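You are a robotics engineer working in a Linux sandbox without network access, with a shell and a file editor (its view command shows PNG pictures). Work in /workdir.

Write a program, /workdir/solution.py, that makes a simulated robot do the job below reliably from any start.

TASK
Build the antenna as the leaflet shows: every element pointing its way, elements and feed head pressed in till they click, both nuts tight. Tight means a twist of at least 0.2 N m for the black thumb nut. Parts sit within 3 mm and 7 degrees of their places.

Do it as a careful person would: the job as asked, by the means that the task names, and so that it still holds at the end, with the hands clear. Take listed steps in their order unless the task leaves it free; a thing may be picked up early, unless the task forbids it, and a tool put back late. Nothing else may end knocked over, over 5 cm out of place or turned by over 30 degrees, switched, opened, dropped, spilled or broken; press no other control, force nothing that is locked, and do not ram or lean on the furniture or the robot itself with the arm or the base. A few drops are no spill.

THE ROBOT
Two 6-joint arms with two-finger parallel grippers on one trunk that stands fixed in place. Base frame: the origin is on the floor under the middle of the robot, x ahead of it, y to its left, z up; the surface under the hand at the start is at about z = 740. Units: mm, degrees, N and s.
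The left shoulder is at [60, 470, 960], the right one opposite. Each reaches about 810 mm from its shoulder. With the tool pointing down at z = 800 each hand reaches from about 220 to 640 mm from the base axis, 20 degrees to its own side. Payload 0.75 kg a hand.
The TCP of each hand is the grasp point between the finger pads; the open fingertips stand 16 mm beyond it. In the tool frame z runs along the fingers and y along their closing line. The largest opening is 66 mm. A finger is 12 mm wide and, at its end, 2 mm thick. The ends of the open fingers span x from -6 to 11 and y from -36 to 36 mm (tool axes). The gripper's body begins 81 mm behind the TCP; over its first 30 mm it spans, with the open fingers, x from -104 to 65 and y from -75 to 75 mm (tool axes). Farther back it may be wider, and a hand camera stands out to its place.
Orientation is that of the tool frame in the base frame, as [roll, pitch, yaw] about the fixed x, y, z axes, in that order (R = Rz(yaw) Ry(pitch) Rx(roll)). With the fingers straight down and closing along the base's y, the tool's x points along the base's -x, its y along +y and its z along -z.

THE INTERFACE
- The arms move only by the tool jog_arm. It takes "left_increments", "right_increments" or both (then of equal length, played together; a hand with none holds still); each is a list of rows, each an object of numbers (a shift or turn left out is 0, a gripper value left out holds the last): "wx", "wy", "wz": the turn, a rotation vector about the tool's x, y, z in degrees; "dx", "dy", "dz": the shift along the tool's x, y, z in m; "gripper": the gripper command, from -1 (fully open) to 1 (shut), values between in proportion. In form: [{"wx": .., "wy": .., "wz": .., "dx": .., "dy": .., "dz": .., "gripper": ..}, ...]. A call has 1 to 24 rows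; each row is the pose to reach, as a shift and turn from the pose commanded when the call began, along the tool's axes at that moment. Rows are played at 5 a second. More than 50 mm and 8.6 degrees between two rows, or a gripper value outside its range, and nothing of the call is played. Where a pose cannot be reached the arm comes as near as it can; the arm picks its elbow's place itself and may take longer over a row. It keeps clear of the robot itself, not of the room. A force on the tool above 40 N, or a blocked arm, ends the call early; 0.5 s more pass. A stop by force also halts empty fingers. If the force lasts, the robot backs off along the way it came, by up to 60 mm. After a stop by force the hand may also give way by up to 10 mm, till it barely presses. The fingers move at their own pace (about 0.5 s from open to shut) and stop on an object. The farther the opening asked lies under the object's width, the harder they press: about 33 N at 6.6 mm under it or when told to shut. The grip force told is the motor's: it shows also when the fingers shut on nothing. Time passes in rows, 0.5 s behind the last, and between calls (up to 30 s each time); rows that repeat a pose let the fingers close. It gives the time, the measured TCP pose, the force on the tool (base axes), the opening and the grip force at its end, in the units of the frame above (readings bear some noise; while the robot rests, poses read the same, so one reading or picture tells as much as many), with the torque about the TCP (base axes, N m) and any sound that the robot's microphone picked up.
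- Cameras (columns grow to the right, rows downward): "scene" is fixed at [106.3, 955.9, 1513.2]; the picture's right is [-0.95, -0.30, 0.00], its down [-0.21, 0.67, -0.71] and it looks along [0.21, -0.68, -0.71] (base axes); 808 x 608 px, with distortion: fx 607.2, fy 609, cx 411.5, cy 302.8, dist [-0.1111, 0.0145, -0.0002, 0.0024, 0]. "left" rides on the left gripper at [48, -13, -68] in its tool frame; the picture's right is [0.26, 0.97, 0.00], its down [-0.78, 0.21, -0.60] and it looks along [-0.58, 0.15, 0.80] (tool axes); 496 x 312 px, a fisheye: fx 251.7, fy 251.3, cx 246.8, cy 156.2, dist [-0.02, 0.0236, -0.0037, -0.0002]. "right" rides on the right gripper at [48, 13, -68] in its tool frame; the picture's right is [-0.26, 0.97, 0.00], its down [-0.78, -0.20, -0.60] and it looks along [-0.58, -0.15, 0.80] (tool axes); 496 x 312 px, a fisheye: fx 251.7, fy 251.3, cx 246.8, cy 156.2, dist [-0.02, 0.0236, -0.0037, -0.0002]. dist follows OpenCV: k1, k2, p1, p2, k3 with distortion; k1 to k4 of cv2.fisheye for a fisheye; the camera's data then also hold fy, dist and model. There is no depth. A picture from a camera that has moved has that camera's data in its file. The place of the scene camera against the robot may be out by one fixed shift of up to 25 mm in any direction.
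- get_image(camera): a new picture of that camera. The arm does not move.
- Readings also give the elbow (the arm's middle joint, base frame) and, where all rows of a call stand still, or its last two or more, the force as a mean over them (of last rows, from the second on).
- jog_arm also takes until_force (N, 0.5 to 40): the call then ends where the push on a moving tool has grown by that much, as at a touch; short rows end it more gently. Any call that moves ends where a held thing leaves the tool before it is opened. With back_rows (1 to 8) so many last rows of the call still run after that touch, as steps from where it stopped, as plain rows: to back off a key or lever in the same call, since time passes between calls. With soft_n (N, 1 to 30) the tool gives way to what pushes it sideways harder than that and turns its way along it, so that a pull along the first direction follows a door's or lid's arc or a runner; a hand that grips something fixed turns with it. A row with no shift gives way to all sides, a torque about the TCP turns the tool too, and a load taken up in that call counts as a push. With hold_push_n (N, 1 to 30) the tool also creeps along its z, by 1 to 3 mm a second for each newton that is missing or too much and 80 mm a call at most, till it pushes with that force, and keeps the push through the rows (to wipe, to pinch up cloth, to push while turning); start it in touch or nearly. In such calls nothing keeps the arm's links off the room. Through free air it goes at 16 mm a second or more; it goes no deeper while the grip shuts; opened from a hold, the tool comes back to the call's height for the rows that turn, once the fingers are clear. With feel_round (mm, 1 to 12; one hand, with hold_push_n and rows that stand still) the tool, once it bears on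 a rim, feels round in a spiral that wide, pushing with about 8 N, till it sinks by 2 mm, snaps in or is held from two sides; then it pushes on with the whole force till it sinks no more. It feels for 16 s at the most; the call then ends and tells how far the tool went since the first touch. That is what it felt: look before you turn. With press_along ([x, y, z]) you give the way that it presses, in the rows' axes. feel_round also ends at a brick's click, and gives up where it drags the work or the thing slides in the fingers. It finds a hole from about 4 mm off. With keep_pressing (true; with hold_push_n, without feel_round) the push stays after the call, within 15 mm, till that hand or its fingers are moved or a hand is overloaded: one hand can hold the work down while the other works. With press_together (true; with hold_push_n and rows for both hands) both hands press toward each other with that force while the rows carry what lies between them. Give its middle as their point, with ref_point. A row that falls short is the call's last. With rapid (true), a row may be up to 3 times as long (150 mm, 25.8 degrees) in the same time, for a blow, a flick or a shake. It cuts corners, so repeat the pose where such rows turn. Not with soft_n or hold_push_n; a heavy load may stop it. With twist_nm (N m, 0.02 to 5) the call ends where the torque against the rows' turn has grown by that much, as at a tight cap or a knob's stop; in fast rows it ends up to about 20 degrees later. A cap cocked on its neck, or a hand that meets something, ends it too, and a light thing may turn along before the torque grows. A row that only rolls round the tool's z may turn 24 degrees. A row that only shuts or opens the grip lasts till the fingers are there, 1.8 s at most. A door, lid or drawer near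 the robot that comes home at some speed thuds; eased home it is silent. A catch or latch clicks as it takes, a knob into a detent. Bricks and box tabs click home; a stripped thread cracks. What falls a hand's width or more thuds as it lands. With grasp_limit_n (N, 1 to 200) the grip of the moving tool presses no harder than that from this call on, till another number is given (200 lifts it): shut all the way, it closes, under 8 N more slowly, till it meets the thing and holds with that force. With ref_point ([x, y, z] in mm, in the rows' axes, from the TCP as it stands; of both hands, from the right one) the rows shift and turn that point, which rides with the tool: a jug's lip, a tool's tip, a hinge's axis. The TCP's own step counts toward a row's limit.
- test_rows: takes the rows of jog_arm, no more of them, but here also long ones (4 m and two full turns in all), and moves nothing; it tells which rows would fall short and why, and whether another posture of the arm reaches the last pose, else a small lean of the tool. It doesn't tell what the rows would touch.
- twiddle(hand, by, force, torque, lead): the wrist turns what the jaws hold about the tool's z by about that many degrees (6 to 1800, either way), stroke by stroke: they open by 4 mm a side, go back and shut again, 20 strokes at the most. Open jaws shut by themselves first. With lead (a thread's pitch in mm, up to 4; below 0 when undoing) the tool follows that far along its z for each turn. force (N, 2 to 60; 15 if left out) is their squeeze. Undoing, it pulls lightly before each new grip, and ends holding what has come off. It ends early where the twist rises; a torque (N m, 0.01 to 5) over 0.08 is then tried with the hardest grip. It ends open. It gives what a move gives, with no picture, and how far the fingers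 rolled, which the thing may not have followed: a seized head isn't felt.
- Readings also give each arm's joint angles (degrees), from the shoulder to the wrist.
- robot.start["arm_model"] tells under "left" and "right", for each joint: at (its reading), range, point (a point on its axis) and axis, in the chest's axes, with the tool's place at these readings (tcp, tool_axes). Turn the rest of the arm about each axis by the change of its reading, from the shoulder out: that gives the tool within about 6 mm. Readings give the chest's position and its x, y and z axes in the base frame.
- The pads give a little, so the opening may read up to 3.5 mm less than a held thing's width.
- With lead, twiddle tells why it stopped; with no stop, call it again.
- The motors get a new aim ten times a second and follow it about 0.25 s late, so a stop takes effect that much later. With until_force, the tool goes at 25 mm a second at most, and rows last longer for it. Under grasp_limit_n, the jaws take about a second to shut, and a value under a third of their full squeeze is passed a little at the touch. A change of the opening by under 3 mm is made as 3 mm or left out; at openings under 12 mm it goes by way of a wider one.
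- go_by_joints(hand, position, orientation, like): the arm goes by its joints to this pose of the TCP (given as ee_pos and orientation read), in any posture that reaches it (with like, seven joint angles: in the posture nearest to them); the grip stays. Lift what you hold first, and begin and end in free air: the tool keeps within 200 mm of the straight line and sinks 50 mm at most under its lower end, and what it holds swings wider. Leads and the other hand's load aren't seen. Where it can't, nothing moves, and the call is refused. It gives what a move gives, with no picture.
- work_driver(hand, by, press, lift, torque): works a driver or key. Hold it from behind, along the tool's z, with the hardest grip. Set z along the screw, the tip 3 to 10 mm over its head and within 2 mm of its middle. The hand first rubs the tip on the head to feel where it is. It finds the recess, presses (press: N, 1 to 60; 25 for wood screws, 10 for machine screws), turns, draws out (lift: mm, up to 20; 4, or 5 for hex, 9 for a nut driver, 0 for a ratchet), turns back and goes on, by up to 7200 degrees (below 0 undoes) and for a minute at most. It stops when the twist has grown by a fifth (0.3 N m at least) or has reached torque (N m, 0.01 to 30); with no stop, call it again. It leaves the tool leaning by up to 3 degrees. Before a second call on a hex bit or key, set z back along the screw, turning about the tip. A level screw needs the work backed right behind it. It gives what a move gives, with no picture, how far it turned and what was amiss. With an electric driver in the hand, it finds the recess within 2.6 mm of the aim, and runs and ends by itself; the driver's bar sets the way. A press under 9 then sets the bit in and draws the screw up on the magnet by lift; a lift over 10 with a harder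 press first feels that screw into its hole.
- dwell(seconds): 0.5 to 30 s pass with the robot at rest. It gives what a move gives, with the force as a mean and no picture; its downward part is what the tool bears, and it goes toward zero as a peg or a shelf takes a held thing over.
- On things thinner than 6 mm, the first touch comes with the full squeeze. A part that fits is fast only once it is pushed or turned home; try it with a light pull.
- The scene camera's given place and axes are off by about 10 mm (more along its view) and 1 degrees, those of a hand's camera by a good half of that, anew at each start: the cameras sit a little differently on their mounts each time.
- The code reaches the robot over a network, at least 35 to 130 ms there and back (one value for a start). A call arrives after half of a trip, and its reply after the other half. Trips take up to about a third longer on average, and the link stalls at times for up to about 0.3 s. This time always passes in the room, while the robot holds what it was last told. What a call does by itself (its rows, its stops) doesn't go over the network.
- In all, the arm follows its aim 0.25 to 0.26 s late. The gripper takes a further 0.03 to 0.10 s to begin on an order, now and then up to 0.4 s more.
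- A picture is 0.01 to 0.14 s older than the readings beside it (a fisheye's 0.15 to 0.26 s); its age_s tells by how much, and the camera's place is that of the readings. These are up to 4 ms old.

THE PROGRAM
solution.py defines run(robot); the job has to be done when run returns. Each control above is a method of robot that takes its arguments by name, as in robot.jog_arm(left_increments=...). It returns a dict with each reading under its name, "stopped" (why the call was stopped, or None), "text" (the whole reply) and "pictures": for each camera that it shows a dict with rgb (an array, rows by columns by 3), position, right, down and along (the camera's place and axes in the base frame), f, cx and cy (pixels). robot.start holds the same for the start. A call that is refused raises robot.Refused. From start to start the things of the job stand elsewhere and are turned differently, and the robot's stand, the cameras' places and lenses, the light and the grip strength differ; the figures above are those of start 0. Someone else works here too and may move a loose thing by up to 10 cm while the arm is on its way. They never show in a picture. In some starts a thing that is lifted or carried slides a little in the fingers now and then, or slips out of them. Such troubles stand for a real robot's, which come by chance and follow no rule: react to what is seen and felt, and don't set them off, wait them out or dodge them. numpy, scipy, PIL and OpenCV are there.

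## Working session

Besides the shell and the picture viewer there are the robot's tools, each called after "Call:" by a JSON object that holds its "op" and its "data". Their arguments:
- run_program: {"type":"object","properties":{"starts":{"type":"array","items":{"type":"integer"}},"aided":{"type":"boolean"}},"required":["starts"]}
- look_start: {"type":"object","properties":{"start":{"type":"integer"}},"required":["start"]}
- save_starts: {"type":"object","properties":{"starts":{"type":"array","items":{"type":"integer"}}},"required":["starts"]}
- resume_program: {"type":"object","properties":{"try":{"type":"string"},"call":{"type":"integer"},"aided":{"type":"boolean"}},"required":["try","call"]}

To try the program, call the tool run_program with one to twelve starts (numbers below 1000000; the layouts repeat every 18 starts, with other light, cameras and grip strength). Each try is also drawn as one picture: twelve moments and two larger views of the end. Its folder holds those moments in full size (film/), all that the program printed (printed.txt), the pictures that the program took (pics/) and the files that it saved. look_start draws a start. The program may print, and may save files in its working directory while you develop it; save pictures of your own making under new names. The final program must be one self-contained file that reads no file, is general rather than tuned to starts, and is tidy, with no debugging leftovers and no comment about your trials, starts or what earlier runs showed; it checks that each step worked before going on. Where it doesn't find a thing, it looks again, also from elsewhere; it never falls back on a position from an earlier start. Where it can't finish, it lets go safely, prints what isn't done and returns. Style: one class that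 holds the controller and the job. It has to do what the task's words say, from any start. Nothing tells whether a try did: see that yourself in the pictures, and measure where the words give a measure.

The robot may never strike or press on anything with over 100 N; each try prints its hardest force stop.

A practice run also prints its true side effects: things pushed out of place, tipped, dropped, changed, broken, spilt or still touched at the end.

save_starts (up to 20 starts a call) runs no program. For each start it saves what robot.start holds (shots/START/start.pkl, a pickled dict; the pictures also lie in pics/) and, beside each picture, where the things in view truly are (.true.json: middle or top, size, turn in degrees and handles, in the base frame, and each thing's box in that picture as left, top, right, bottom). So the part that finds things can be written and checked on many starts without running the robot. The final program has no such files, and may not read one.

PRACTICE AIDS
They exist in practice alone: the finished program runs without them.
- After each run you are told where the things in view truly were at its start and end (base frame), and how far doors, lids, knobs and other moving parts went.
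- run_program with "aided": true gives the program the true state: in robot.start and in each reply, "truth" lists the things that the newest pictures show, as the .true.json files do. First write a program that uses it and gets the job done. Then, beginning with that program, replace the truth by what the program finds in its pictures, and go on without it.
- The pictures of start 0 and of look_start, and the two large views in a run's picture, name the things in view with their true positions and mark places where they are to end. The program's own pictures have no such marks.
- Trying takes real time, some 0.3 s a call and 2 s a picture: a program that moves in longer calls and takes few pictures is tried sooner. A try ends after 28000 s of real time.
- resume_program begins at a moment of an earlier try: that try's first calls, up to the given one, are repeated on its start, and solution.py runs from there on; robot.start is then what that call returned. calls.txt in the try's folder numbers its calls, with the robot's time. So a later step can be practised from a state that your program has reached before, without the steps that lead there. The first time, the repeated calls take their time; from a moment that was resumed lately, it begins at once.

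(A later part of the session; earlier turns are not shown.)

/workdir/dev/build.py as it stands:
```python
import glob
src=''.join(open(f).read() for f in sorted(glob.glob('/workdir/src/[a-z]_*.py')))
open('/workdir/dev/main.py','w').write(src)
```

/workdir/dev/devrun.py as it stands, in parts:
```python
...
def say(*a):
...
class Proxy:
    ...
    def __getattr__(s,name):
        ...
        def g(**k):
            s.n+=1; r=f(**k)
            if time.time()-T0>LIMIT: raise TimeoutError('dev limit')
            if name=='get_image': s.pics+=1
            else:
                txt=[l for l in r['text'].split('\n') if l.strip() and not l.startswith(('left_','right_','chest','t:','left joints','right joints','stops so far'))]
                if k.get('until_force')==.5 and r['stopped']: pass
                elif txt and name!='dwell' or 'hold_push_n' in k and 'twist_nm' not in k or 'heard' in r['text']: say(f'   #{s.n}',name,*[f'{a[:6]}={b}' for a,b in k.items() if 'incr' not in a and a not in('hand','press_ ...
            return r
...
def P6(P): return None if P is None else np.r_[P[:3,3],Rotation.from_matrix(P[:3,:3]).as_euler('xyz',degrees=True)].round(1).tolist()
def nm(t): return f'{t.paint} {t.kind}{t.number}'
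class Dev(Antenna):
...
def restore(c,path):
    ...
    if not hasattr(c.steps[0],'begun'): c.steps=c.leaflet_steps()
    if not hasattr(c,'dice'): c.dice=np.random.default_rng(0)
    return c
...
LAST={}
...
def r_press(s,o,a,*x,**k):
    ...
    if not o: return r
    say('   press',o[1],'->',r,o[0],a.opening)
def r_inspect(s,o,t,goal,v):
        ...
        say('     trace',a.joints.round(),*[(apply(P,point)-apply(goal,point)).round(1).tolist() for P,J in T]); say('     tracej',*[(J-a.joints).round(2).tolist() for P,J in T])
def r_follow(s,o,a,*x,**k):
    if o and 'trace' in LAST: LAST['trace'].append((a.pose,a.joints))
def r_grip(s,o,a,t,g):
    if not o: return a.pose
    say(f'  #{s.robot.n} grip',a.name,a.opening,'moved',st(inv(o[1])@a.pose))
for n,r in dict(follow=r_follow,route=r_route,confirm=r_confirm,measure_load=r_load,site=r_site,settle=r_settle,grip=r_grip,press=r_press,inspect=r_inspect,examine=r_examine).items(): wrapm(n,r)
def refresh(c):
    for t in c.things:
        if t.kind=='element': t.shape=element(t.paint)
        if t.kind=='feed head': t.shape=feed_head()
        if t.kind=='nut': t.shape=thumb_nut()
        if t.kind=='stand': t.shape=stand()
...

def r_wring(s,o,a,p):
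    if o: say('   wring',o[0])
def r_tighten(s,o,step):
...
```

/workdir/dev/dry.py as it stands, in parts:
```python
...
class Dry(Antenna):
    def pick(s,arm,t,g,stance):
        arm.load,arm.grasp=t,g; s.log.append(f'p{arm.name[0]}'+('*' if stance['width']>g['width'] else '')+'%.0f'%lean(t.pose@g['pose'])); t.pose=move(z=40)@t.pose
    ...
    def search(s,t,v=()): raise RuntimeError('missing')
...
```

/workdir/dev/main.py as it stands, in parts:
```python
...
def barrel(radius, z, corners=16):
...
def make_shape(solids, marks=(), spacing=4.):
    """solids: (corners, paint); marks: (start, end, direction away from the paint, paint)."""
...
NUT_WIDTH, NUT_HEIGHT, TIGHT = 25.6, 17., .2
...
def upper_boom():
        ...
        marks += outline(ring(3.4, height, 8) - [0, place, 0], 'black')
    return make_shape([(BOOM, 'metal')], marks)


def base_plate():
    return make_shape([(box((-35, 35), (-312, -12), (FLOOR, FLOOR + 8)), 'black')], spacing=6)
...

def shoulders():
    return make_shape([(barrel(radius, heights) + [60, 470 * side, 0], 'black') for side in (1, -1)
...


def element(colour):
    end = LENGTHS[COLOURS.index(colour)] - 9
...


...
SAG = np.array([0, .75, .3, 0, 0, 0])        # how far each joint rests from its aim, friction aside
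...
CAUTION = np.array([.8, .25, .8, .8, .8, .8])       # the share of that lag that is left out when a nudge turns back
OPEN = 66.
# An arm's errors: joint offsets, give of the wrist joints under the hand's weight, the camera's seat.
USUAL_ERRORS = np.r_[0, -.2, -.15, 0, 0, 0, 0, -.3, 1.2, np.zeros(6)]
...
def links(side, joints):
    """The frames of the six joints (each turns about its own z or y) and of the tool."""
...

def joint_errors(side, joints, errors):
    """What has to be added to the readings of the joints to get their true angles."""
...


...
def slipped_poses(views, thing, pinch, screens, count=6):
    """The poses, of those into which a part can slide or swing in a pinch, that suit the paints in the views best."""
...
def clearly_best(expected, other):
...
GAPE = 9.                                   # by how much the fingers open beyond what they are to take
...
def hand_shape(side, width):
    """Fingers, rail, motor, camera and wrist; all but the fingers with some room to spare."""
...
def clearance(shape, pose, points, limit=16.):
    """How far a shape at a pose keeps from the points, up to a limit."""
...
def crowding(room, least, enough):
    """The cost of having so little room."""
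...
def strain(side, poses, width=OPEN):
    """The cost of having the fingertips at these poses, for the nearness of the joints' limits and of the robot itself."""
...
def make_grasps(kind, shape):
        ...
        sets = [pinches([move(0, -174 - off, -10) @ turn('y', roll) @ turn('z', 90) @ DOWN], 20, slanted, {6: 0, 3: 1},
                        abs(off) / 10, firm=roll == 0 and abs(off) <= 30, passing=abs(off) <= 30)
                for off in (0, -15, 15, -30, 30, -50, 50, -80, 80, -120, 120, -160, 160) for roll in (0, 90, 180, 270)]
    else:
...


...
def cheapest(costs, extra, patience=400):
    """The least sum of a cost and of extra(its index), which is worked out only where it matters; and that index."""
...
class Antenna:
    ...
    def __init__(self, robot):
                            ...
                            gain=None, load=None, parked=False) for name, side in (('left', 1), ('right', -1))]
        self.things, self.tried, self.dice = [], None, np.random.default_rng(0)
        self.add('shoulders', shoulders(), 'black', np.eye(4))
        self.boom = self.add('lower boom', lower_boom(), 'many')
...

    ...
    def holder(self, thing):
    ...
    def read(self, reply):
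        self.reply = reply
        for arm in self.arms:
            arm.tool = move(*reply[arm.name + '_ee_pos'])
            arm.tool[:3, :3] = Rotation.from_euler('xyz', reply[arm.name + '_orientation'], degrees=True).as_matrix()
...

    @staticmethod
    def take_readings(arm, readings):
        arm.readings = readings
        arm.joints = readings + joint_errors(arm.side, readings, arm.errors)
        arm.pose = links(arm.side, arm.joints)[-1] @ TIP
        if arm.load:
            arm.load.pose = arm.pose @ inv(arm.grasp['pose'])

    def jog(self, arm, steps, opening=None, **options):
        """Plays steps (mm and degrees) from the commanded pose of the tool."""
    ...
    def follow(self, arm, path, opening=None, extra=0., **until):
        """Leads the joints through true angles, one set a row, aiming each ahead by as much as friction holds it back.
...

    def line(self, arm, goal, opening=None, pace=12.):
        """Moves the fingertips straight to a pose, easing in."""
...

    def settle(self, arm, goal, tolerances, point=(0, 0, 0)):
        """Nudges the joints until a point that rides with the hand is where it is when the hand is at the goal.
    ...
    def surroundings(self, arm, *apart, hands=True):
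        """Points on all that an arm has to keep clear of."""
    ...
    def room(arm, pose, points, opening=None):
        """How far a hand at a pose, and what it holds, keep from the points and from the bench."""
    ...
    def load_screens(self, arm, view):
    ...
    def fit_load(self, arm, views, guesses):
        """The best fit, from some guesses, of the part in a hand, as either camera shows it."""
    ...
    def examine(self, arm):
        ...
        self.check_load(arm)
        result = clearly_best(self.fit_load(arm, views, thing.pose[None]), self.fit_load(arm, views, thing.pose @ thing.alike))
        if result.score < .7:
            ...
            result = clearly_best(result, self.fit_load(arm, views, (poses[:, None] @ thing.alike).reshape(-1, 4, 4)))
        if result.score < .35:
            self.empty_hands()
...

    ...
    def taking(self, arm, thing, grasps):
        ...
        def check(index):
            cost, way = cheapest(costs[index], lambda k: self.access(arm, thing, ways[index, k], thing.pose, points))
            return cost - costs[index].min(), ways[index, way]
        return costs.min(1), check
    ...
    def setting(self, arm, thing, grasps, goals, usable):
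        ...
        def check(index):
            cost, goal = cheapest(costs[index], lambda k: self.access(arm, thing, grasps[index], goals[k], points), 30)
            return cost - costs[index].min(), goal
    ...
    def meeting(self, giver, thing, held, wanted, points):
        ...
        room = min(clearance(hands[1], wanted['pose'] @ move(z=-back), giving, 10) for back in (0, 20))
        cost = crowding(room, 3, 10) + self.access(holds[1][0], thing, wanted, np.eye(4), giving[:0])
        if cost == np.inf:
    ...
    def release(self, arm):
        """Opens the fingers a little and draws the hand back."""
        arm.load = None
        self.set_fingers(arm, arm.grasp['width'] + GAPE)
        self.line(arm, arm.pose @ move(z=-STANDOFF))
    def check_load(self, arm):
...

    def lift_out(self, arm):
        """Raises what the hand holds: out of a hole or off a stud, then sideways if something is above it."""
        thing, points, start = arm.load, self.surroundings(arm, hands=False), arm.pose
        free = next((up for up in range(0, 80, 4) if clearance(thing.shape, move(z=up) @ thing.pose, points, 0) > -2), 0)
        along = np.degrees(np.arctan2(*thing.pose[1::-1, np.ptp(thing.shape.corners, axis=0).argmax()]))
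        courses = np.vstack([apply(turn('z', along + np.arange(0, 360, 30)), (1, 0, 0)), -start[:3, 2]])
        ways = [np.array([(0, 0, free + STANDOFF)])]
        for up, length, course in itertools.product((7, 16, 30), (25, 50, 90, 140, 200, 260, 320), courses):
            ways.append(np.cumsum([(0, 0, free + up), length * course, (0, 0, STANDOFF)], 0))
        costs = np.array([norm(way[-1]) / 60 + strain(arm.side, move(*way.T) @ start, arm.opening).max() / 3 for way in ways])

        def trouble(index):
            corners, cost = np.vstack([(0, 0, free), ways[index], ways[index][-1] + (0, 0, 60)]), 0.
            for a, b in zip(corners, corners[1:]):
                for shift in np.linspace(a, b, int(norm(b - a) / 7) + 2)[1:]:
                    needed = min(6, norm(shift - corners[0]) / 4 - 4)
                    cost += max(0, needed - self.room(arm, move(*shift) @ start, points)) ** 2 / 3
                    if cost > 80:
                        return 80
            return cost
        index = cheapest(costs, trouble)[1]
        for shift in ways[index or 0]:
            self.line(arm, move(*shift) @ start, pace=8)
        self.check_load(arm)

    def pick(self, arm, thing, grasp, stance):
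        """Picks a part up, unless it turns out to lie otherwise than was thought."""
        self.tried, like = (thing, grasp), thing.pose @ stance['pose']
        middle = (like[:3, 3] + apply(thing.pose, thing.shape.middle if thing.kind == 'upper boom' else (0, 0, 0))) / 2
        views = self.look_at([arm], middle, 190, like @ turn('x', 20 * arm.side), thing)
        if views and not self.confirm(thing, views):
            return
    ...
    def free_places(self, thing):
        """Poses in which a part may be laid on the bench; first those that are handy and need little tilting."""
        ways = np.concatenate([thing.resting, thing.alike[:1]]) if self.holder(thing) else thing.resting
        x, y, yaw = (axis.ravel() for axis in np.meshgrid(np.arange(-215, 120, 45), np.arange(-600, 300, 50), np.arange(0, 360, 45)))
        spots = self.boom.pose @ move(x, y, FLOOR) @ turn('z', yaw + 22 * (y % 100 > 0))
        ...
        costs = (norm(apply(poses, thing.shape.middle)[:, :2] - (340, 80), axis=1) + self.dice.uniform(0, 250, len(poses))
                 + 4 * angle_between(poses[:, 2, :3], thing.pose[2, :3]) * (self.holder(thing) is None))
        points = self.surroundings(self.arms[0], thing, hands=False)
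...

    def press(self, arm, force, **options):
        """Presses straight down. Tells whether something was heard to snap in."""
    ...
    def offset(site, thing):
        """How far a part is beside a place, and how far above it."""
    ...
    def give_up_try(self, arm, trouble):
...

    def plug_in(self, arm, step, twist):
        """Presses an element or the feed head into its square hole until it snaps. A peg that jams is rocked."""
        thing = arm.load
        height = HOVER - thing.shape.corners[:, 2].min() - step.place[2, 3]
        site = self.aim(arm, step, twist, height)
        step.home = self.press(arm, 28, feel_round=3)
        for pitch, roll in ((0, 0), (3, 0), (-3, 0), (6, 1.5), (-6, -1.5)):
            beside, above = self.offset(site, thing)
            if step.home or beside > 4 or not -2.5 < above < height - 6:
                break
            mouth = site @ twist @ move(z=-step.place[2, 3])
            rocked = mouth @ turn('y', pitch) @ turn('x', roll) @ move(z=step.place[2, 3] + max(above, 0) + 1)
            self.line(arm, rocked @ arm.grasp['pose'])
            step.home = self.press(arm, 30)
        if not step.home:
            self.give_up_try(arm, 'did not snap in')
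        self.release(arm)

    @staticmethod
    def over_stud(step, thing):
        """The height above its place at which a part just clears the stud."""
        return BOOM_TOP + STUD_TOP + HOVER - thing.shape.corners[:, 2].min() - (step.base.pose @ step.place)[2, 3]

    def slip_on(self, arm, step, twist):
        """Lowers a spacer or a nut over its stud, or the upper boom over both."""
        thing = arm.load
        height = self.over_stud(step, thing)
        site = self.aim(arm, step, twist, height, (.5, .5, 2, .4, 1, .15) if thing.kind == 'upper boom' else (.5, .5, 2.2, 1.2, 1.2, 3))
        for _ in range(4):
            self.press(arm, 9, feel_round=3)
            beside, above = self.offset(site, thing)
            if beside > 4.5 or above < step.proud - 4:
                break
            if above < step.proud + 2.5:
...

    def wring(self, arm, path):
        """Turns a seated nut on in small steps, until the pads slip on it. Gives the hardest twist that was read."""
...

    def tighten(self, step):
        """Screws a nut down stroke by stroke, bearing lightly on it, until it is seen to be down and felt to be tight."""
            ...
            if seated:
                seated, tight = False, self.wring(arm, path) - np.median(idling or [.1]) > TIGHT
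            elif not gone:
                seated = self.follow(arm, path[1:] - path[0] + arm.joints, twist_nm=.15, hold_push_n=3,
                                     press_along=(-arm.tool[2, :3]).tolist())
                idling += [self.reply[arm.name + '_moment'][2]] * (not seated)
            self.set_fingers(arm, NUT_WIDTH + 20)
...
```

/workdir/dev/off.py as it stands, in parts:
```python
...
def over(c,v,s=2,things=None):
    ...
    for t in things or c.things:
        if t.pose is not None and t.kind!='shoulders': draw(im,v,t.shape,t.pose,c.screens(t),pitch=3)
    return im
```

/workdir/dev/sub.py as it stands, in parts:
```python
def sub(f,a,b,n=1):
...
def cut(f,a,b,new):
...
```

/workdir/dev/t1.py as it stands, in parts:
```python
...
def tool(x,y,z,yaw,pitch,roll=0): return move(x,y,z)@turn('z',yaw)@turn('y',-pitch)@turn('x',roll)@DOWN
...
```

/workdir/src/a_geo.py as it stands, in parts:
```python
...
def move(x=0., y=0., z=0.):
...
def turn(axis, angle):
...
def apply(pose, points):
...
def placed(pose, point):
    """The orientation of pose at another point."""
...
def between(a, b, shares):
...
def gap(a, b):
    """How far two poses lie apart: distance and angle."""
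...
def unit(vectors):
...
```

```bash
cd /workdir; sed -n '1,/^== ck.*step 0/p' runs/033_start18/notes.txt | cut -c1-210 | grep -v "trace" | head -40; echo ...; sed -n '/#704 route/,$p' runs/033_start18/notes.txt | cut -c1-200 | grep -v trace | head -20; grep -h -A8 "route many" runs/033_start{19,22,23}/notes.txt | grep "load\|press \|inspect" | cut -c1-150
```

```text
[450.4, 364.3, 810.0, 0.0, 0.0, 0.2] [13, 8] ['rack', 'rack', 'holder', 'tray', 'tray', 'rest'] missing []
== ck 100 survey t=197 real=213 cpu=40 view=30
  relocate blue element10 [564.5, 290.8, 750.5, -90.0, 4.6, 141.0]
  v31 confirm True [0.2, -0.4, -0.4, -0.0, -0.6, 0.6] head -0.1 flat 0.95/116 free 0.94 last 0.94/116
  v32 confirm True [0.0, -0.1, 0.1, 0.0, 0.4, -0.9] head 1.0 flat 0.88/269 free 0.88 last 0.85/152
  #112 grip left 6.5 moved [-0.6, 0.7, 0.2, -0.1, -0.0, 0.1]
  relocated True [579.8, 603.5, 749.5, -90.2, 3.8, 157.3]
  relocate purple element13 [596.5, 47.4, 750.3, -90.0, 4.6, -86.8]
  v33 confirm True [-1.0, -0.2, -0.5, -0.0, -0.3, 1.1] head 0.0 flat 0.86/91 free 0.87 last 0.86/92
  v34 confirm True [0.1, 0.4, -0.4, 0.0, 0.3, -0.5] head 0.1 flat 0.78/207 free 0.79 last 0.87/116
  #131 grip left 29.8 moved [-0.3, 0.3, -0.2, -0.4, 0.1, -0.2]
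  v36 examine [0.4, -3.0, 0.7, -8.9, 8.0, -6.9] firm False merits [-24, -29, -29, -29, 5, 5] best 0.48/153 29
!! the purple element cannot be brought to its place
  relocate purple element13 [356.0, 47.6, 969.2, -67.2, 36.5, -166.6]
  v37 load other [1.3, 0.4, -0.2, -0.8, 0.4, 0.8] sc 0.33/108 ex
  #148 grip right 6.5 moved [-0.2, -0.9, 0.7, 0.1, -0.1, 0.2]
  relocated True [345.6, -18.1, 760.0, 0.1, -0.0, -134.8]
  relocate white feed head19 [358.4, 149.3, 750.9, 90.0, -0.0, -66.4]
  v38 confirm True [-0.1, 0.8, -0.7, 3.2, 0.1, -3.8] head -0.4 flat 0.67/57 free 0.77 last 0.77/57
  v39 confirm True [-0.7, -1.2, 0.9, -3.2, -0.5, 3.8] head -0.4 flat 0.73/134 free 0.70 last 0.77/77
  #168 grip left 20.8 moved [-0.2, -0.3, 0.1, 0.1, -0.1, -0.0]
  relocated True [324.9, 164.3, 751.0, 90.2, 0.0, -44.8]
 #174 route red element2 23.8 l w8 p[31.0, 5.0, -0.0] z[0.0, 1.0, -0.0] y[0.0, -0.0, -1.0] r w8 p[50.8, -1.4, 5.4] z[-0.5, -0.22, 0.84] y[0.0, -1.0, -0.3] l w18 p[0.0, 0.0, 0.0] z[-0.5, 0.0, -0.87] y[0.0, 1.0, 
  v40 confirm True [-0.5, 1.3, 0.4, -0.0, 0.1, -0.1] head 0.1 flat 0.94/88 free 0.94 last 0.94/88
  v41 confirm True [0.8, -1.9, -0.1, -0.0, 0.1, 0.8] head 0.8 flat 0.88/190 free 0.88 last 0.85/103
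  #185 grip left 6.5 moved [-0.1, 0.4, -0.1, 0.0, 0.0, 0.2]
 #186 route red element2 21.9 l w8 p[31.0, 5.3, -0.0] z[-0.0, 1.0, -0.0] y[0.0, -0.0, -1.0] r w8 p[50.8, -1.4, 5.4] z[-0.5, -0.22, 0.84] y[0.0, -1.0, -0.3] l w18 p[0.0, 0.0, 0.0] z[-0.5, 0.0, -0.87] y[0.0, 1.0,
  v42 load other [0.3, -0.7, -0.9, 2.1, 0.0, -0.5] sc 0.73/116 
  #196 grip right 6.5 moved [-0.2, -0.2, 0.2, 0.1, 0.0, -0.3]
 #200 route red element2 11.7 r w8 p[51.3, -1.4, 5.1] z[-0.5, -0.22, 0.84] y[0.0, -1.0, -0.3] l w18 p[0.0, 0.0, 0.0] z[-0.5, 0.0, -0.87] y[0.0, 1.0, 0.0] 
  v43 load other [-1.1, 0.4, -0.0, -0.4, 0.1, -0.2] sc 0.82/113 
  #211 grip left 17.1 moved [0.2, -0.2, 0.0, 0.2, 0.2, 0.1]
 #215 route red element2 3.1 l w18 p[-1.3, 0.0, -0.9] z[-0.5, 0.0, -0.87] y[0.0, 1.0, 0.0] 
  v44 load own [0.3, -0.1, -0.5, 0.0, 0.0, 0.0] sc 0.91/24 
   site [-0.1, 0.0, 0.1, 0.0, -0.2, 0.1] sc 0.92/217
  v45 load own [0.0, -0.0, -0.1, 0.0, -0.0, 0.0] sc 0.90/24 
   site [0.1, 0.3, 0.2, -0.0, -0.1, 0.2] sc 0.92/228
   #226 jog_arm hold_p=28 feel_r=3 the left went: [0.4, -0.1, -0.4]
   press [0.5, 0.2, 16.3, -0.3, -0.0, 0.0] -> [0.5, 0.3, 1.1, -0.5, 0.8, 0.4] False 16.7
   #230 jog_arm hold_p=30 heard: snap
...
 #704 route purple element13 3.5 l w18 p[-0.8, -0.0, 0.6] z[-0.5, -0.0, -0.87] y[0.0, -1.0, -0.0] 
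  v105 load own [-0.4, -0.1, 0.3, -0.2, -0.0, -0.0] sc 0.78/51 
   site [0.2, -0.7, -0.2, -0.2, 0.2, -0.1] sc 0.85/305
  v106 load own [-0.0, -0.0, -0.1, -0.2, -0.1, 0.0] sc 0.77/51 
   site [0.2, -0.6, -0.0, -0.2, 0.2, 0.0] sc 0.87/290
   #715 jog_arm hold_p=28 feel_r=3 the left went: [8.0, 0.6, -17.7] | stopped in row 5 (left hand): sank
   press [-0.2, -0.1, 16.9, -0.3, 0.0, -0.1] -> [-9.9, 0.6, -4.9, 1.5, 3.4, -0.1] False 17.1
  v108 examine [4.9, 0.2, 10.8, -0.3, -53.9, 0.1] firm False merits [-48, -43, -43, -43, -17, -24] best 0.37/44 29
!! the purple element did not snap in
 #724 route purple element13 70.0 
  relocate purple element13 [361.8, 57.0, 971.0, 78.6, -59.5, 102.7]
  relocated False [361.8, 57.0, 971.0, 78.6, -59.5, 102.7]
!! the purple element cannot be brought to its place
 #724 route purple element13 70.0 
  relocate purple element13 [361.8, 57.0, 971.0, 78.6, -59.5, 102.7]
  relocated False [361.8, 57.0, 971.0, 78.6, -59.5, 102.7]
!! the purple element cannot be brought to its place
 #724 route purple element13 70.0 
  relocate purple element13 [361.8, 57.0, 971.0, 78.6, -59.5, 102.7]
  relocated False [361.8, 57.0, 971.0, 78.6, -59.5, 102.7]
  v96 load own [0.5, -0.1, -0.3, -0.1, 0.2, -0.0] sc 0.87/185 
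  v97 load own [0.2, -0.0, -0.1, -0.0, 0.1, -0.0] sc 0.87/184 
   press [-0.4, -0.0, 40.8, 0.2, -0.1, 0.1] -> [0.8, -0.7, -0.5, 0.0, -0.2, -0.1] False 19.4
  v98 inspect [0.1, -0.7, 0.0, -0.1, -0.3, 0.0] sc 0.75/375
  v93 load own [0.1, -0.1, -0.1, -0.2, -0.0, -0.1] sc 0.87/262 
  v94 load own [0.2, -0.0, -0.0, -0.0, -0.1, -0.1] sc 0.87/262 
  v102 load own [-0.1, 0.3, -0.2, -0.2, -0.1, 0.1] sc 0.83/353 
  v103 load own [0.1, -0.0, -0.1, -0.0, -0.1, -0.0] sc 0.84/353 
   press [-0.2, 0.4, 40.5, -0.2, -0.0, 0.1] -> [-2.6, 1.4, -8.4, -2.5, -1.2, 1.0] False 19.3
  v104 inspect [0.4, 0.6, 0.2, -0.0, -0.0, 0.1] sc 0.76/430
```

```bash
cd /workdir/dev; cat sub.py; cat dry.py; cat > ed.py <<'E'
from sub import *
sub('c_models',"""    return make_shape([(BOOM, 'metal')], marks)


def base_plate""","""    shape = make_shape([(BOOM, 'metal')], marks)
    faces = BANDS.reshape(-1, 2, 1, 3) + [(0, 0, 0), (10, 0, -9), (-10, 0, -9)]
    shape.patches = list(zip(faces.reshape(-1, 6, 3), COLOURS))
    return shape


def base_plate""")
cut('c_models',"def shoulders():","def element(",'''def robot_base():
    """The front of the slab that the arms stand on, and their shoulders."""
    shoulders = [barrel(radius, heights) + [60, 470 * side, 0] for side in (1, -1)
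                 for radius, heights in ((105, (826, 845)), (80, (845, 1030)))]
    return make_shape([(corners, 'black') for corners in shoulders + [box((130, 168), (-600, 600), (770, 826))]], spacing=10)


''')
sub('h_ctl',"self.add('shoulders', shoulders(), 'black', np.eye(4))","self.add('robot', robot_base(), 'black', np.eye(4))")
sub('e_kin',"OPEN = 66.\n","STIFFNESS = np.array([4.7, 4.7, 4.7, 1.9, 1.9, 1.9])    # N m per degree\nOPEN = 66.\n")
sub('e_kin',"def joint_errors(",'''def give(side, joints):
    """How far the joints give way to a newton that lifts the fingertips."""
    heights = (links(side, joints + np.r_[np.zeros((1, 6)), np.eye(6)])[-1] @ TIP)[:, 2, 3]
    return np.degrees(heights[1:] - heights[0]) / 1000 / STIFFNESS


def joint_errors(''')
sub('h_ctl',"self.things, self.tried, self.dice = [], None, np.random.default_rng(0)","self.things, self.tried, self.snapped, self.dice = [], None, False, np.random.default_rng(0)")
sub('h_ctl',"""        self.reply = reply
""","""        self.reply = reply
        self.snapped |= bool(re.search('heard.*(snap|click)', reply['text']))
""")
sub('h_ctl',"    def line(self, arm, goal",'''    def bear(self, arm, path, forces, **until):
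        """Follows a path while the hand bears straight down on something with some forces, one a row."""
        path = path - np.outer(forces, give(arm.side, arm.joints))
        stopped = self.follow(arm, path, **until)
        arm.lead = arm.lead + (path[-1] - arm.joints) * (not stopped)
        return stopped

    def line(self, arm, goal''')
# grasps of the boom
sub('g_plan',"""                        abs(off) / 10, firm=roll == 0 and abs(off) <= 30, passing=abs(off) <= 30)
                for off in (0, -15, 15, -30, 30, -50, 50, -80, 80, -120, 120, -160, 160) for roll in (0, 90, 180, 270)]""",
"""                        (off / 16) ** 2, firm=roll == 0 and abs(off) < 30, passing=abs(off) < 30)
                for off in (0, -12, 12, -26, 26, -42, 42) for roll in (0, 90, 180, 270)]""")
# own clearance apart from access
sub('j_route','''    @staticmethod
    def access(arm, thing, grasp, pose, points):
        """The cost of the tightness of the open hand's way to a grasp of a part at a pose."""
        if clearance(hand_shape(arm.side, round(grasp['width'] + 5)), grasp['pose'], thing.shape.cloud, 2) < .8:
            return np.inf
''','''    @staticmethod
    def misfit(arm, thing, grasp):
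        """The cost of a part's being in the way of the hand that is to take it by a grasp."""
        return crowding(clearance(hand_shape(arm.side, round(grasp['width'] + 5)), grasp['pose'], thing.shape.cloud, 2), -.3, 1)

    @staticmethod
    def access(arm, grasp, pose, points):
        """The cost of the tightness of the open hand's way to a grasp of a part at a pose."""
''')
sub('j_route',"""            cost, way = cheapest(costs[index], lambda k: self.access(arm, thing, ways[index, k], thing.pose, points))
""","""            cost, way = cheapest(costs[index], lambda k: self.misfit(arm, thing, ways[index, k])
                                 + self.access(arm, ways[index, k], thing.pose, points))
""")
sub('j_route',"self.access(arm, thing, grasps[index], goals[k], points)","self.access(arm, grasps[index], goals[k], points)")
sub('j_route',"self.access(holds[1][0], thing, wanted, np.eye(4), giving[:0])","self.misfit(holds[1][0], thing, wanted)")
# examine
cut('i_look',"        result = clearly_best(self.fit_load(arm, views, thing.pose[None])","        if result.score < .35:","""        result = self.fit_load(arm, views, thing.pose @ thing.alike)
        if result.score < .7:
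            poses = slipped_poses(views, thing, arm.pose @ move(z=-4), self.load_screens(arm, views[0]))
            result = clearly_best(result, self.fit_load(arm, views, (poses[:, None] @ thing.alike).reshape(-1, 4, 4)))
        poses = result.pose @ inv(thing.alike)
        unrolled = self.fit_load(arm, views, poses[gap(poses, thing.pose)[1].argmin(), None])
        result = unrolled if thing.kind == 'upper boom' else clearly_best(unrolled, result)
""")
# lift_out
cut('k_skill',"    def lift_out(","    def pick(",'''    def lift_out(self, arm):
        """Raises what the hand holds: out of a hole or off a stud, then from under what is above it.
        The long boom may have to be swung round before it can be drawn out."""
        thing, points, start = arm.load, self.surroundings(arm, hands=False), arm.pose
        free = next((up for up in range(0, 80, 4) if clearance(thing.shape, move(z=up) @ thing.pose, points, 0) > -2), 0)
        along = unit(thing.pose[:3, np.ptp(thing.shape.corners, axis=0).argmax()] * [1, 1, 0] + 1e-6)
        draws = [(0, course) for course in [*apply(turn('z', np.arange(0, 360, 30)), along), -start[:3, 2]]]
        draws += itertools.product(range(-64, 65, 8), (along, -along) * (thing.kind == 'upper boom'))
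        ways = [[move(z=free + STANDOFF) @ start]]
        for up, length, (swing, course) in itertools.product((7, 16, 30), (25, 50, 90, 140, 200, 240, 290), draws):
            raised = move(z=free + up) @ start
            swung = placed(turn('z', swing) @ raised, raised[:3, 3])
            drawn = move(*apply(turn('z', swing), length * course)) @ swung
            ways.append([raised, *[swung] * (swing != 0), drawn, move(z=STANDOFF) @ drawn])
        costs = np.array([gap(start, way[-1])[0] / 60 + strain(arm.side, np.array(way), arm.opening).max() / 3 for way in ways])

        def trouble(index):
            corners, cost = [move(z=free) @ start, *ways[index], move(z=60) @ ways[index][-1]], 0.
            for a, b in list(zip(corners, corners[1:]))[::-1]:
                for pose in between(a, b, np.linspace(1, 0, int(np.dot(gap(a, b), (1, 3)) / 7) + 1, False)):
                    needed = min(6, np.dot(gap(corners[0], pose), (1, 3)) / 4 - 4)
                    lack = max(0, needed - self.room(arm, pose, points))
                    cost += lack ** 2 / 20
                    if lack > 7:
                        return 80
            return cost
        for pose in ways[cheapest(costs, trouble, len(ways))[1] or 0]:
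            self.line(arm, pose, pace=8)
        self.check_load(arm)

''')
sub('k_skill',"""        ways = np.concatenate([thing.resting, thing.alike[:1]]) if self.holder(thing) else thing.resting
""","""        holder, ways = self.holder(thing), thing.resting
        if holder:
            ways = np.concatenate([ways, [np.eye(4), placed(DOWN @ inv(holder.grasp['pose']), 0)]])
""")
sub('k_skill',"(self.holder(thing) is None))","(holder is None))")
cut('k_skill',"    def press(self","    @staticmethod\n    def offset",'''    def feel_in(self, arm, force):
        """Lowers a part with a force, feeling round for its hole or its stud."""
        down = -arm.tool[2, :3]
        self.line(arm, move(z=-1) @ arm.pose)
        if not self.jog(arm, np.zeros((5, 6)), hold_push_n=force, press_along=down.tolist(), feel_round=3)['stopped']:
            self.jog(arm, np.outer((2, 4, 6, 8), np.r_[down, 0, 0, 0]), until_force=.5)     # a stop sets the command back
        arm.lead = np.zeros(6)

    def press(self, arm, forces):
        """Presses straight down with one force after the other, until something is heard to snap in."""
        for last, force in zip((3, *forces), forces):
            if self.snapped or self.bear(arm, arm.joints, np.linspace(last, force, 4)[[1, 2, 3, 3]], until_force=38):
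                break
        self.bear(arm, arm.joints, [-1])

''')
cut('k_skill',"    def plug_in(","    @staticmethod\n    def over_stud",'''    def plug_in(self, arm, step, twist):
        """Presses an element or the feed head into its square hole until it snaps."""
        thing = arm.load
        height = HOVER - thing.shape.corners[:, 2].min() - step.place[2, 3]
        site = self.aim(arm, step, twist, height)
        self.snapped = False
        self.feel_in(arm, 12)
        beside, above = self.offset(site, thing)
        if beside < 3.5 and above < height - 6:
            self.press(arm, (16, 26))
        if not self.snapped and (beside > 3.5 or not -3 < self.offset(site, thing)[1] + 2 < 8):
            self.give_up_try(arm, 'did not go into its hole')
        self.release(arm)
        thing.pose = site @ twist
        if not self.snapped:
            self.thumb(arm, thing)
        step.home = self.snapped
        if not step.home:
            raise RuntimeError(f'the {thing.paint} {thing.kind} did not snap in')

    def thumb(self, arm, thing):
        """Presses on the top of a part with the shut fingers, which hold more than their grip on it does."""
        pose = thing.pose @ arm.grasp['pose']
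        corner = np.clip(-20 * pose[2, 0], -4.5, 4.5)       # where a leaning fingertip touches
        pose = placed(pose, apply(thing.pose, (0, 0, thing.shape.corners[:, 2].max()))) @ move(-corner)
        self.line(arm, move(z=12) @ pose, SHUT)
        self.settle(arm, move(z=8) @ pose, [.7, .7, 2, 2, 2, 3])
        self.line(arm, move(z=1) @ pose, pace=4)
        self.press(arm, (8, 16, 26, 33, 36))
        self.line(arm, move(z=10) @ pose, pace=6)
        self.line(arm, arm.pose @ move(z=-STANDOFF), thing.shape.radius + 2 * GAPE)

''')
sub('k_skill',"self.press(arm, 9, feel_round=3)","self.feel_in(arm, 9)")
cut('k_skill',"    def wring(","    def tighten(",'''    def wring(self, arm, path, wanted):
        """Turns a seated nut on in small steps. Tells whether the twist reached what is wanted before the pads slipped."""
        for _ in range(12):
            self.follow(arm, (arm.joints + (path[1] - path[0]) / 3)[None])
            if self.reply[arm.name + '_moment'][2] > wanted:
                return True
        return False

''')
sub('k_skill',"""self.wring(arm, path) - np.median(idling or [.1]) > TIGHT""","""self.wring(arm, path, np.median(idling or [.08]) + 1.25 * TIGHT)""")
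sub('k_skill',"""                seated = self.follow(arm, path[1:] - path[0] + arm.joints, twist_nm=.15, hold_push_n=3,
                                     press_along=(-arm.tool[2, :3]).tolist())
""","""                seated = self.bear(arm, path[1:] - path[0] + arm.joints, [4], twist_nm=.15)
""")
E
head -20 ../src/a_geo.py; sed -n 20,86p ../src/a_geo.py | grep -A6 "def gap\|def between\|def placed"
```

```text
def sub(f,a,b,n=1):
    f='/workdir/src/'+f; s=open(f).read(); assert s.count(a)==n,(f,a,s.count(a)); open(f,'w').write(s.replace(a,b))
def cut(f,a,b,new):
    f='/workdir/src/'+f; s=open(f).read(); i=s.index(a); j=s.index(b,i) if b else len(s); open(f,'w').write(s[:i]+new+s[j:])
from off import *
def first_ck(run): return min(int(os.path.basename(p)[:-4]) for p in glob.glob(rdir(run)+'/ck/*.pkl'))
class Dry(Antenna):
    def pick(s,arm,t,g,stance):
        arm.load,arm.grasp=t,g; s.log.append(f'p{arm.name[0]}'+('*' if stance['width']>g['width'] else '')+'%.0f'%lean(t.pose@g['pose'])); t.pose=move(z=40)@t.pose
    def hand_over(s,giver,g):
        k=s.other(giver); k.load,k.grasp,giver.load=giver.load,g,None; s.log.append('h')
    def lay_down(s,arm,goal):
        arm.load.pose=s.bedded(arm.load,goal); arm.load=None; s.log.append('L%s'%goal[:2,3].round().astype(int).tolist())
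    def search(s,t,v=()): raise RuntimeError('missing')
def runof(k): return ('028' if k<9 and k!=4 else '032')+f'_start{k}'
def setup(run):
    c=restore(Dry.__new__(Dry),f'{rdir(run)}/ck/{first_ck(run)}.pkl'); S=pickle.load(open(f'/workdir/cache/sv/{run}.pkl','rb')); del c.things[23:]
    for t,(k,p,P) in zip(c.things,S): t.pose=P
    for k,p,P in S[23:]: c.add(k,fixtures()[k][0],p,P)
    return c
def dry(run,upto=None):
    c=setup(run); c.steps=c.leaflet_steps(); out=[]; t0=time.time(); c.allot(); t1=time.time()
    for step in c.steps:
        c.log=[]; P=step.part.pose
        try: c.make_way(step)
        except RuntimeError as e: c.log.append('!!'+str(e))
        if not c.log and P is not None and c.foresee(step,False)>c.reach_cost(step.part)+2.5: c.log=['stay']
        if c.log: out.append('<%d %s %s %s>'%(step.number,nm(step.part),P if P is None else P[:3,3].round().astype(int).tolist(),' '.join(c.log)))
    t2=time.time()
    for i,step in enumerate(c.steps):
        t=c.choose(step); G=step.base.pose@step.place; c.log=[]
        if i==upto: return c,step,t,G
        if t.pose is not None:
            r=c.route(t,G@t.same); P=t.pose
            if not r.holds:
                try: c.fetch(t,G@t.same)
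                except RuntimeError as e: c.log.append('!!'+str(e))
                for a in c.arms: a.load=None
            out.append('%.0f/%d'%(r.cost,len(r.holds or []))+('*' if r.holds and r.stance['width']>r.holds[0][1]['width'] else '')+(' [%d %s %s %s]'%(i,nm(t),P[:3,3].round().astype(int).tolist(),' '.join(c.log)) if r.cost>45 else ''))
        t.pose=G; t.loose=False
    print(run,'%.0f+%.0f+%.0fs'%(t1-t0,t2-t1,time.time()-t2),' '.join(out),flush=True)
if __name__=='__main__':
    for r in sys.argv[1:]: dry(runof(int(r)))
"""Builds the two-boom antenna with two arms, guided by the hand cameras."""
import functools
import itertools
from types import SimpleNamespace as Record

import cv2
import numpy as np
from numpy.linalg import inv, norm
from scipy.optimize import least_squares
from scipy.spatial import ConvexHull
from scipy.spatial.transform import Rotation

cv2.setNumThreads(1)


# ---------------------------------------------------------------- poses (4 x 4 or stacks of them, mm and degrees)

def move(x=0., y=0., z=0.):
    pose = np.zeros(np.broadcast(x, y, z).shape + (4, 4)) + np.eye(4)
    pose[..., 0, 3], pose[..., 1, 3], pose[..., 2, 3] = x, y, z
def placed(pose, point):
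    """The orientation of pose at another point."""
    pose = pose.copy()
    pose[..., :3, 3] = point
    return pose


--
def between(a, b, shares):
    return a @ to_pose(np.multiply.outer(shares, to_step(inv(a) @ b)))


def gap(a, b):
    """How far two poses lie apart: distance and angle."""
    step = to_step(inv(a) @ b)
    return norm(step[..., :3], axis=-1), norm(step[..., 3:], axis=-1)


def unit(vectors):
```

```bash
cd /workdir/dev; export OMP_NUM_THREADS=1 OPENBLAS_NUM_THREADS=1; sed -i "s#f='/workdir/src/'+f;#f='/workdir/src/'+f+'.py'*(not f.endswith('.py'));#" sub.py; python3 ed.py && cat > ed.py <<'E'
from sub import *
sub('a_geo',"import itertools\n","import itertools\nimport re\n")
sub('h_ctl',"""                arm.lead = np.zeros(6)
                if stopped and until""","""                arm.lead = SAG
                if stopped and until""")
sub('k_skill',"        arm.lead = np.zeros(6)\n","        arm.lead = SAG\n")
sub('k_skill',"not -3 < self.offset(site, thing)[1] + 2 < 8","not -6 < self.offset(site, thing)[1] < 6")
sub('k_skill',"thing.shape.radius + 2 * GAPE)","arm.grasp['width'] + GAPE)")
cut('k_skill',"    def wring(","    def tighten(",'''    def wring(self, arm, path, idle):
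        """Turns a seated nut on in small steps, to well beyond the twist that is asked for. Tells whether it got tight.
        idle: the twist that is read while the nut runs freely."""
        twists = [0.]
        while len(twists) < 13 and twists[-1] < 1.5 * TIGHT:
            self.follow(arm, (arm.joints + (path[1] - path[0]) / 3)[None])
            twists.append(self.reply[arm.name + '_moment'][2] - idle)
        return max(twists) > 1.1 * TIGHT

''')
sub('k_skill',"np.median(idling or [.08]) + 1.25 * TIGHT)","np.median(idling or [.06]))")
E
python3 ed.py; python3 build.py; python3 - <<'E'
import re
s=open('devrun.py').read()
s=s.replace("""            if name=='get_image': s.pics+=1
            else:
""","""            if name=='get_image': s.pics+=1
            else:
                rows=k.get('left_increments') or k.get('right_increments')
                with open('log.pkl','ab') as fh: pickle.dump((s.n,name,sys._getframe(2).f_code.co_name if name=='jog_arm' else '',{a:(len(b),b[-1]) if 'incr' in a else b for a,b in k.items()},{a:b for a,b in r.items() if a.startswith(('left_','right_')) or a in('t','stopped')}),fh)
""")
s=s.replace("if k.get('until_force')==.5 and r['stopped']: pass","if k.get('until_force')==.5 and r['stopped'] and 'heard' not in r['text']: pass")
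s=s.replace("""    say('   press',o[1],'->',r,o[0],a.opening)""","""    say('   feel',o[1],'->',r,s.snapped,a.opening)
def r_press2(s,o,a,forces):
    if not o: return a.pose,s.robot.n
    say('   press','held' if a.load else 'thumb','calls',s.robot.n-o[1][1]-1,(a.pose[:3,3]-o[1][0][:3,3]).round(1),'SNAP' if s.snapped else 'no',LAST.pop('F',''))
def r_bear(s,o,a,p,f,**k):
    if o and 'until_force' in k: LAST['F']=LAST.get('F','')+str(np.round(s.reply[a.name+'_contact_force']).astype(int).tolist()).replace(' ','')
""")
s=s.replace("press=r_press,","feel_in=r_press,press=r_press2,bear=r_bear,")
s=s.replace("""def r_wring(s,o,a,p):
    if o: say('   wring',o[0])""","""def r_wring(s,o,a,p,idle):
    if not o: LAST['M']=[]
    else: say('   wring',o[0],'idle',idle,LAST.pop('M'),a.opening)""")
s=s.replace("""def r_follow(s,o,a,*x,**k):
""","""def r_follow(s,o,a,*x,**k):
    if o and 'M' in LAST: LAST['M'].append(s.reply[a.name+'_moment'][2])
""")
s=s.replace("        if t.kind=='element': t.shape=element(t.paint)\n","        if t.kind=='element': t.shape=element(t.paint)\n        if t.number==0: t.shape=robot_base()\n")
s=s.replace("    if not hasattr(c,'dice')","    c.snapped=False\n    if not hasattr(c,'dice')")
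open('devrun.py','w').write(s)
s=open('off.py').read(); s=s.replace("t.kind!='shoulders'","t.number"); open('off.py','w').write(s)
E
python3 exb.py | grep "^(" | cut -c1-150; (python3 dry.py 0 1 2 3 4 5 6 7 8 > /tmp/d1.txt 2>&1 &  python3 dry.py 9 10 11 12 13 14 15 16 17 > /tmp/d2.txt 2>&1; wait); cat /tmp/d1.txt /tmp/d2.txt
```

```text
(147, 148) [[-0.8, 2.9, -15.0], [-2.3, 8.7, -15.0], [1.6, -5.8, -15.0], [-18.2, -1.8, -15.0], [16.6, 7.6, -15.0], [-0.0, -0.0, -25.0]]
(140, 141) [[0.0, 0.0, -20.0], [-4.5, 5.0, -15.0], [8.0, -2.9, -25.0], [4.5, -5.0, -15.0], [13.8, 14.6, -20.0], [-12.0, -10.8, -20.0]]
(162, 163) [[-1.0, 5.9, -10.0], [0.0, -0.0, -5.0], [0.0, 0.0, -15.0], [0.0, 6.0, 0.0], [-18.2, -0.2, -10.0], [16.7, 9.0, -10.0]]
(166, 167) [[-2.5, 6.2, 5.0], [0.0, 0.0, 5.0], [-0.8, -2.9, 15.0], [3.0, 0.3, -5.0], [6.0, -6.0, -0.0], [4.0, -5.4, -10.0]]
(173, 174) [[9.0, 9.0, -0.0], [12.0, 3.0, -0.0], [11.8, 2.1, -10.0], [-6.0, 0.0, -0.0], [10.3, 10.9, -10.0], [-1.4, -9.4, -10.0]]
Still running in the background as job /tmp/bash_jobs.1000/a178ad05c7fb (pid 9197).
```

```bash
cd /workdir; cat solution.py; cat /tmp/d1.txt | cut -c1-220 | head -120; echo ------; cat /tmp/d2.txt | cut -c1-220 | head -120
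```

```text
import sys; sys.path.insert(0,'/workdir/dev')
from t5 import run
028_start0 17+30+6s <4 blue element10 [564, 292, 750] pl4 L[579, 603]> <5 purple element13 [596, 48, 750] pl*41 L[335, 538]> <17 white feed head19 [358, 150, 751] pl0 L[550, 565]> 24/3 22/3 29/3 14/2 21/3 26/3 1/1 1/1 0/
028_start1 16+22+7s <6 brass spacer14 [584, 425, 750] pl0 L[320, 17]> <7 white spacer15 [567, 347, 750] pl0 L[365, 217]> <17 white feed head19 [523, 255, 751] pl15 L[321, -33]> 24/3 24/3 22/3 21/3 31/3 30/3 0/1 8/1 5/1 9
028_start2 13+25+16s <4 blue element11 [607, 308, 749] pl18 L[354, 124]> <8 many upper boom16 [600, 187, 767] stay> <17 white feed head19 [360, 334, 751] pl0 L[326, 262]> 27/3 2/1 31/3 11/2 16/2 25/3 0/1 2/1 70/0 [8 many
028_start3 15+31+10s <6 brass spacer14 [328, 231, 750] pl0 L[372, 117]> <13 yellow element6 [589, 7, 750] pl44 L[495, 533]> <17 white feed head19 [420, 311, 773] pl45 L[328, -84]> 25/3 21/3 22/3 22/3 15/2 19/2 2/1 3/1 22
032_start4 21+13+11s <7 white spacer15 [342, 221, 750] pl0 L[317, 116]> 29/3 13/2 22/3 29/3 14/2 25/3 14/1 0/1 4/1 0/1 4/1 11/2 25/3 31/4 21/3 22/3 13/2 14/2
028_start5 14+50+6s <2 yellow element6 [603, 377, 750] pl3 L[322, 596]> <4 blue element11 [332, 181, 751] stay> <13 yellow element7 [492, -23, 751] pl34 L[519, 570]> <17 white feed head19 [523, 201, 751] pl0 L[278, 164]>
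028_start6 34+72+12s <2 yellow element6 [519, 349, 750] pl12 L[381, 0]> <4 blue element10 [498, 131, 751] pl*33 L[295, 304]> <5 purple element12 [605, 54, 751] pl*39 L[558, 440]> <12 orange element4 [392, 149, 750] pl3 L
028_start7 18+11+7s <9 black nut18 [366, 65, 749] pl0 L[276, 112]> <12 orange element4 [573, 68, 750] pl23 L[299, 166]> 20/2 22/3 1/1 22/3 15/2 19/2 3/1 6/1 5/1 0/1 0/1 1/1 17/2 12/2 14/1 15/2 19/2 26/2*
028_start8 20+46+94s <2 yellow element6 [423, 280, 750] pl2 L[394, 279]> <3 green element9 [584, 118, 750] pl19 L[580, 385]> <5 purple element12 [628, 225, 750] pl5 L[401, 495]> <7 white spacer15 [452, 74, 750] pl0 L[427
------
032_start9 19+53+5s <4 blue element11 [377, 246, 750] pl2 L[331, 234]> <7 white spacer15 [366, 333, 750] pl0 L[556, 516]> <14 green element9 [573, 450, 749] pl3 L[583, 593]> <15 blue element10 [595, 279, 750] pl4 L[376, 
032_start10 15+29+5s <3 green element8 [397, 467, 751] pl4 L[355, 286]> <5 purple element12 [608, 484, 750] pl9 L[383, 39]> <10 black nut17 [453, 317, 748] pl0 L[428, 64]> 32/3 23/3 41/3 22/3 13/2 22/2 0/1 0/1 1/1 12/2 1
032_start11 30+60+10s <1 orange element4 [616, 183, 749] pl15 L[302, 58]> <2 yellow element6 [297, 168, 750] stay> <13 yellow element7 [538, -61, 750] pr22 L[407, -340]> <17 white feed head19 [455, -107, 751] pr*15 L[322
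032_start12 17+9+6s 24/3 8/1 26/3 23/3 24/3 25/3 0/1 4/1 2/1 70/0 [9 black nut18 [661, -92, 747] pr45 L[377, 61] pl0] 12/1 8/1 22/3 22/3 12/2 23/3 15/2 11/2
032_start13 19+51+7s <2 yellow element7 [442, 459, 750] pl3 L[407, 17]> <4 blue element11 [572, 284, 750] pl4 L[395, 689]> <11 red element2 [560, 84, 771] stay> <15 blue element10 [378, 529, 750] pl4 L[394, 531]> <17 whi
032_start14 18+32+5s <4 blue element10 [389, 351, 750] pl10 L[320, -7]> <5 purple element13 [577, 363, 751] pl6 L[557, 534]> <14 green element8 [610, 436, 751] pl3 L[367, 700]> <17 white feed head19 [549, 285, 751] pl0 L
032_start15 16+21+9s <2 yellow element6 [408, 313, 750] pl3 L[373, 16]> <6 brass spacer14 [530, 177, 750] pl0 L[328, 63]> <9 black nut17 [330, 157, 749] pl0 L[372, 313]> 24/3 28/3 19/2 14/2 15/2 22/2 0/1 6/1 4/1 0/1 1/1 
032_start16 17+29+13s <2 yellow element7 [626, 434, 750] pl3 L[375, 517]> <10 black nut18 [624, 171, 749] pl30 L[330, 115]> <12 orange element4 [475, 517, 750] pl3 L[420, 623]> <17 white feed head19 [391, 351, 751] pl0 L
032_start17 14+13+4s <5 purple element12 [384, 391, 750] pl5 L[398, 273]> <9 black nut17 [454, 310, 749] pl8 L[374, 13]> 28/3 31/3 22/3 16/2 24/3 25/3 3/1 1/1 2/1 1/1 2/1 22/3 27/3 11/2 1/1 22/3 13/2 11/2
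```

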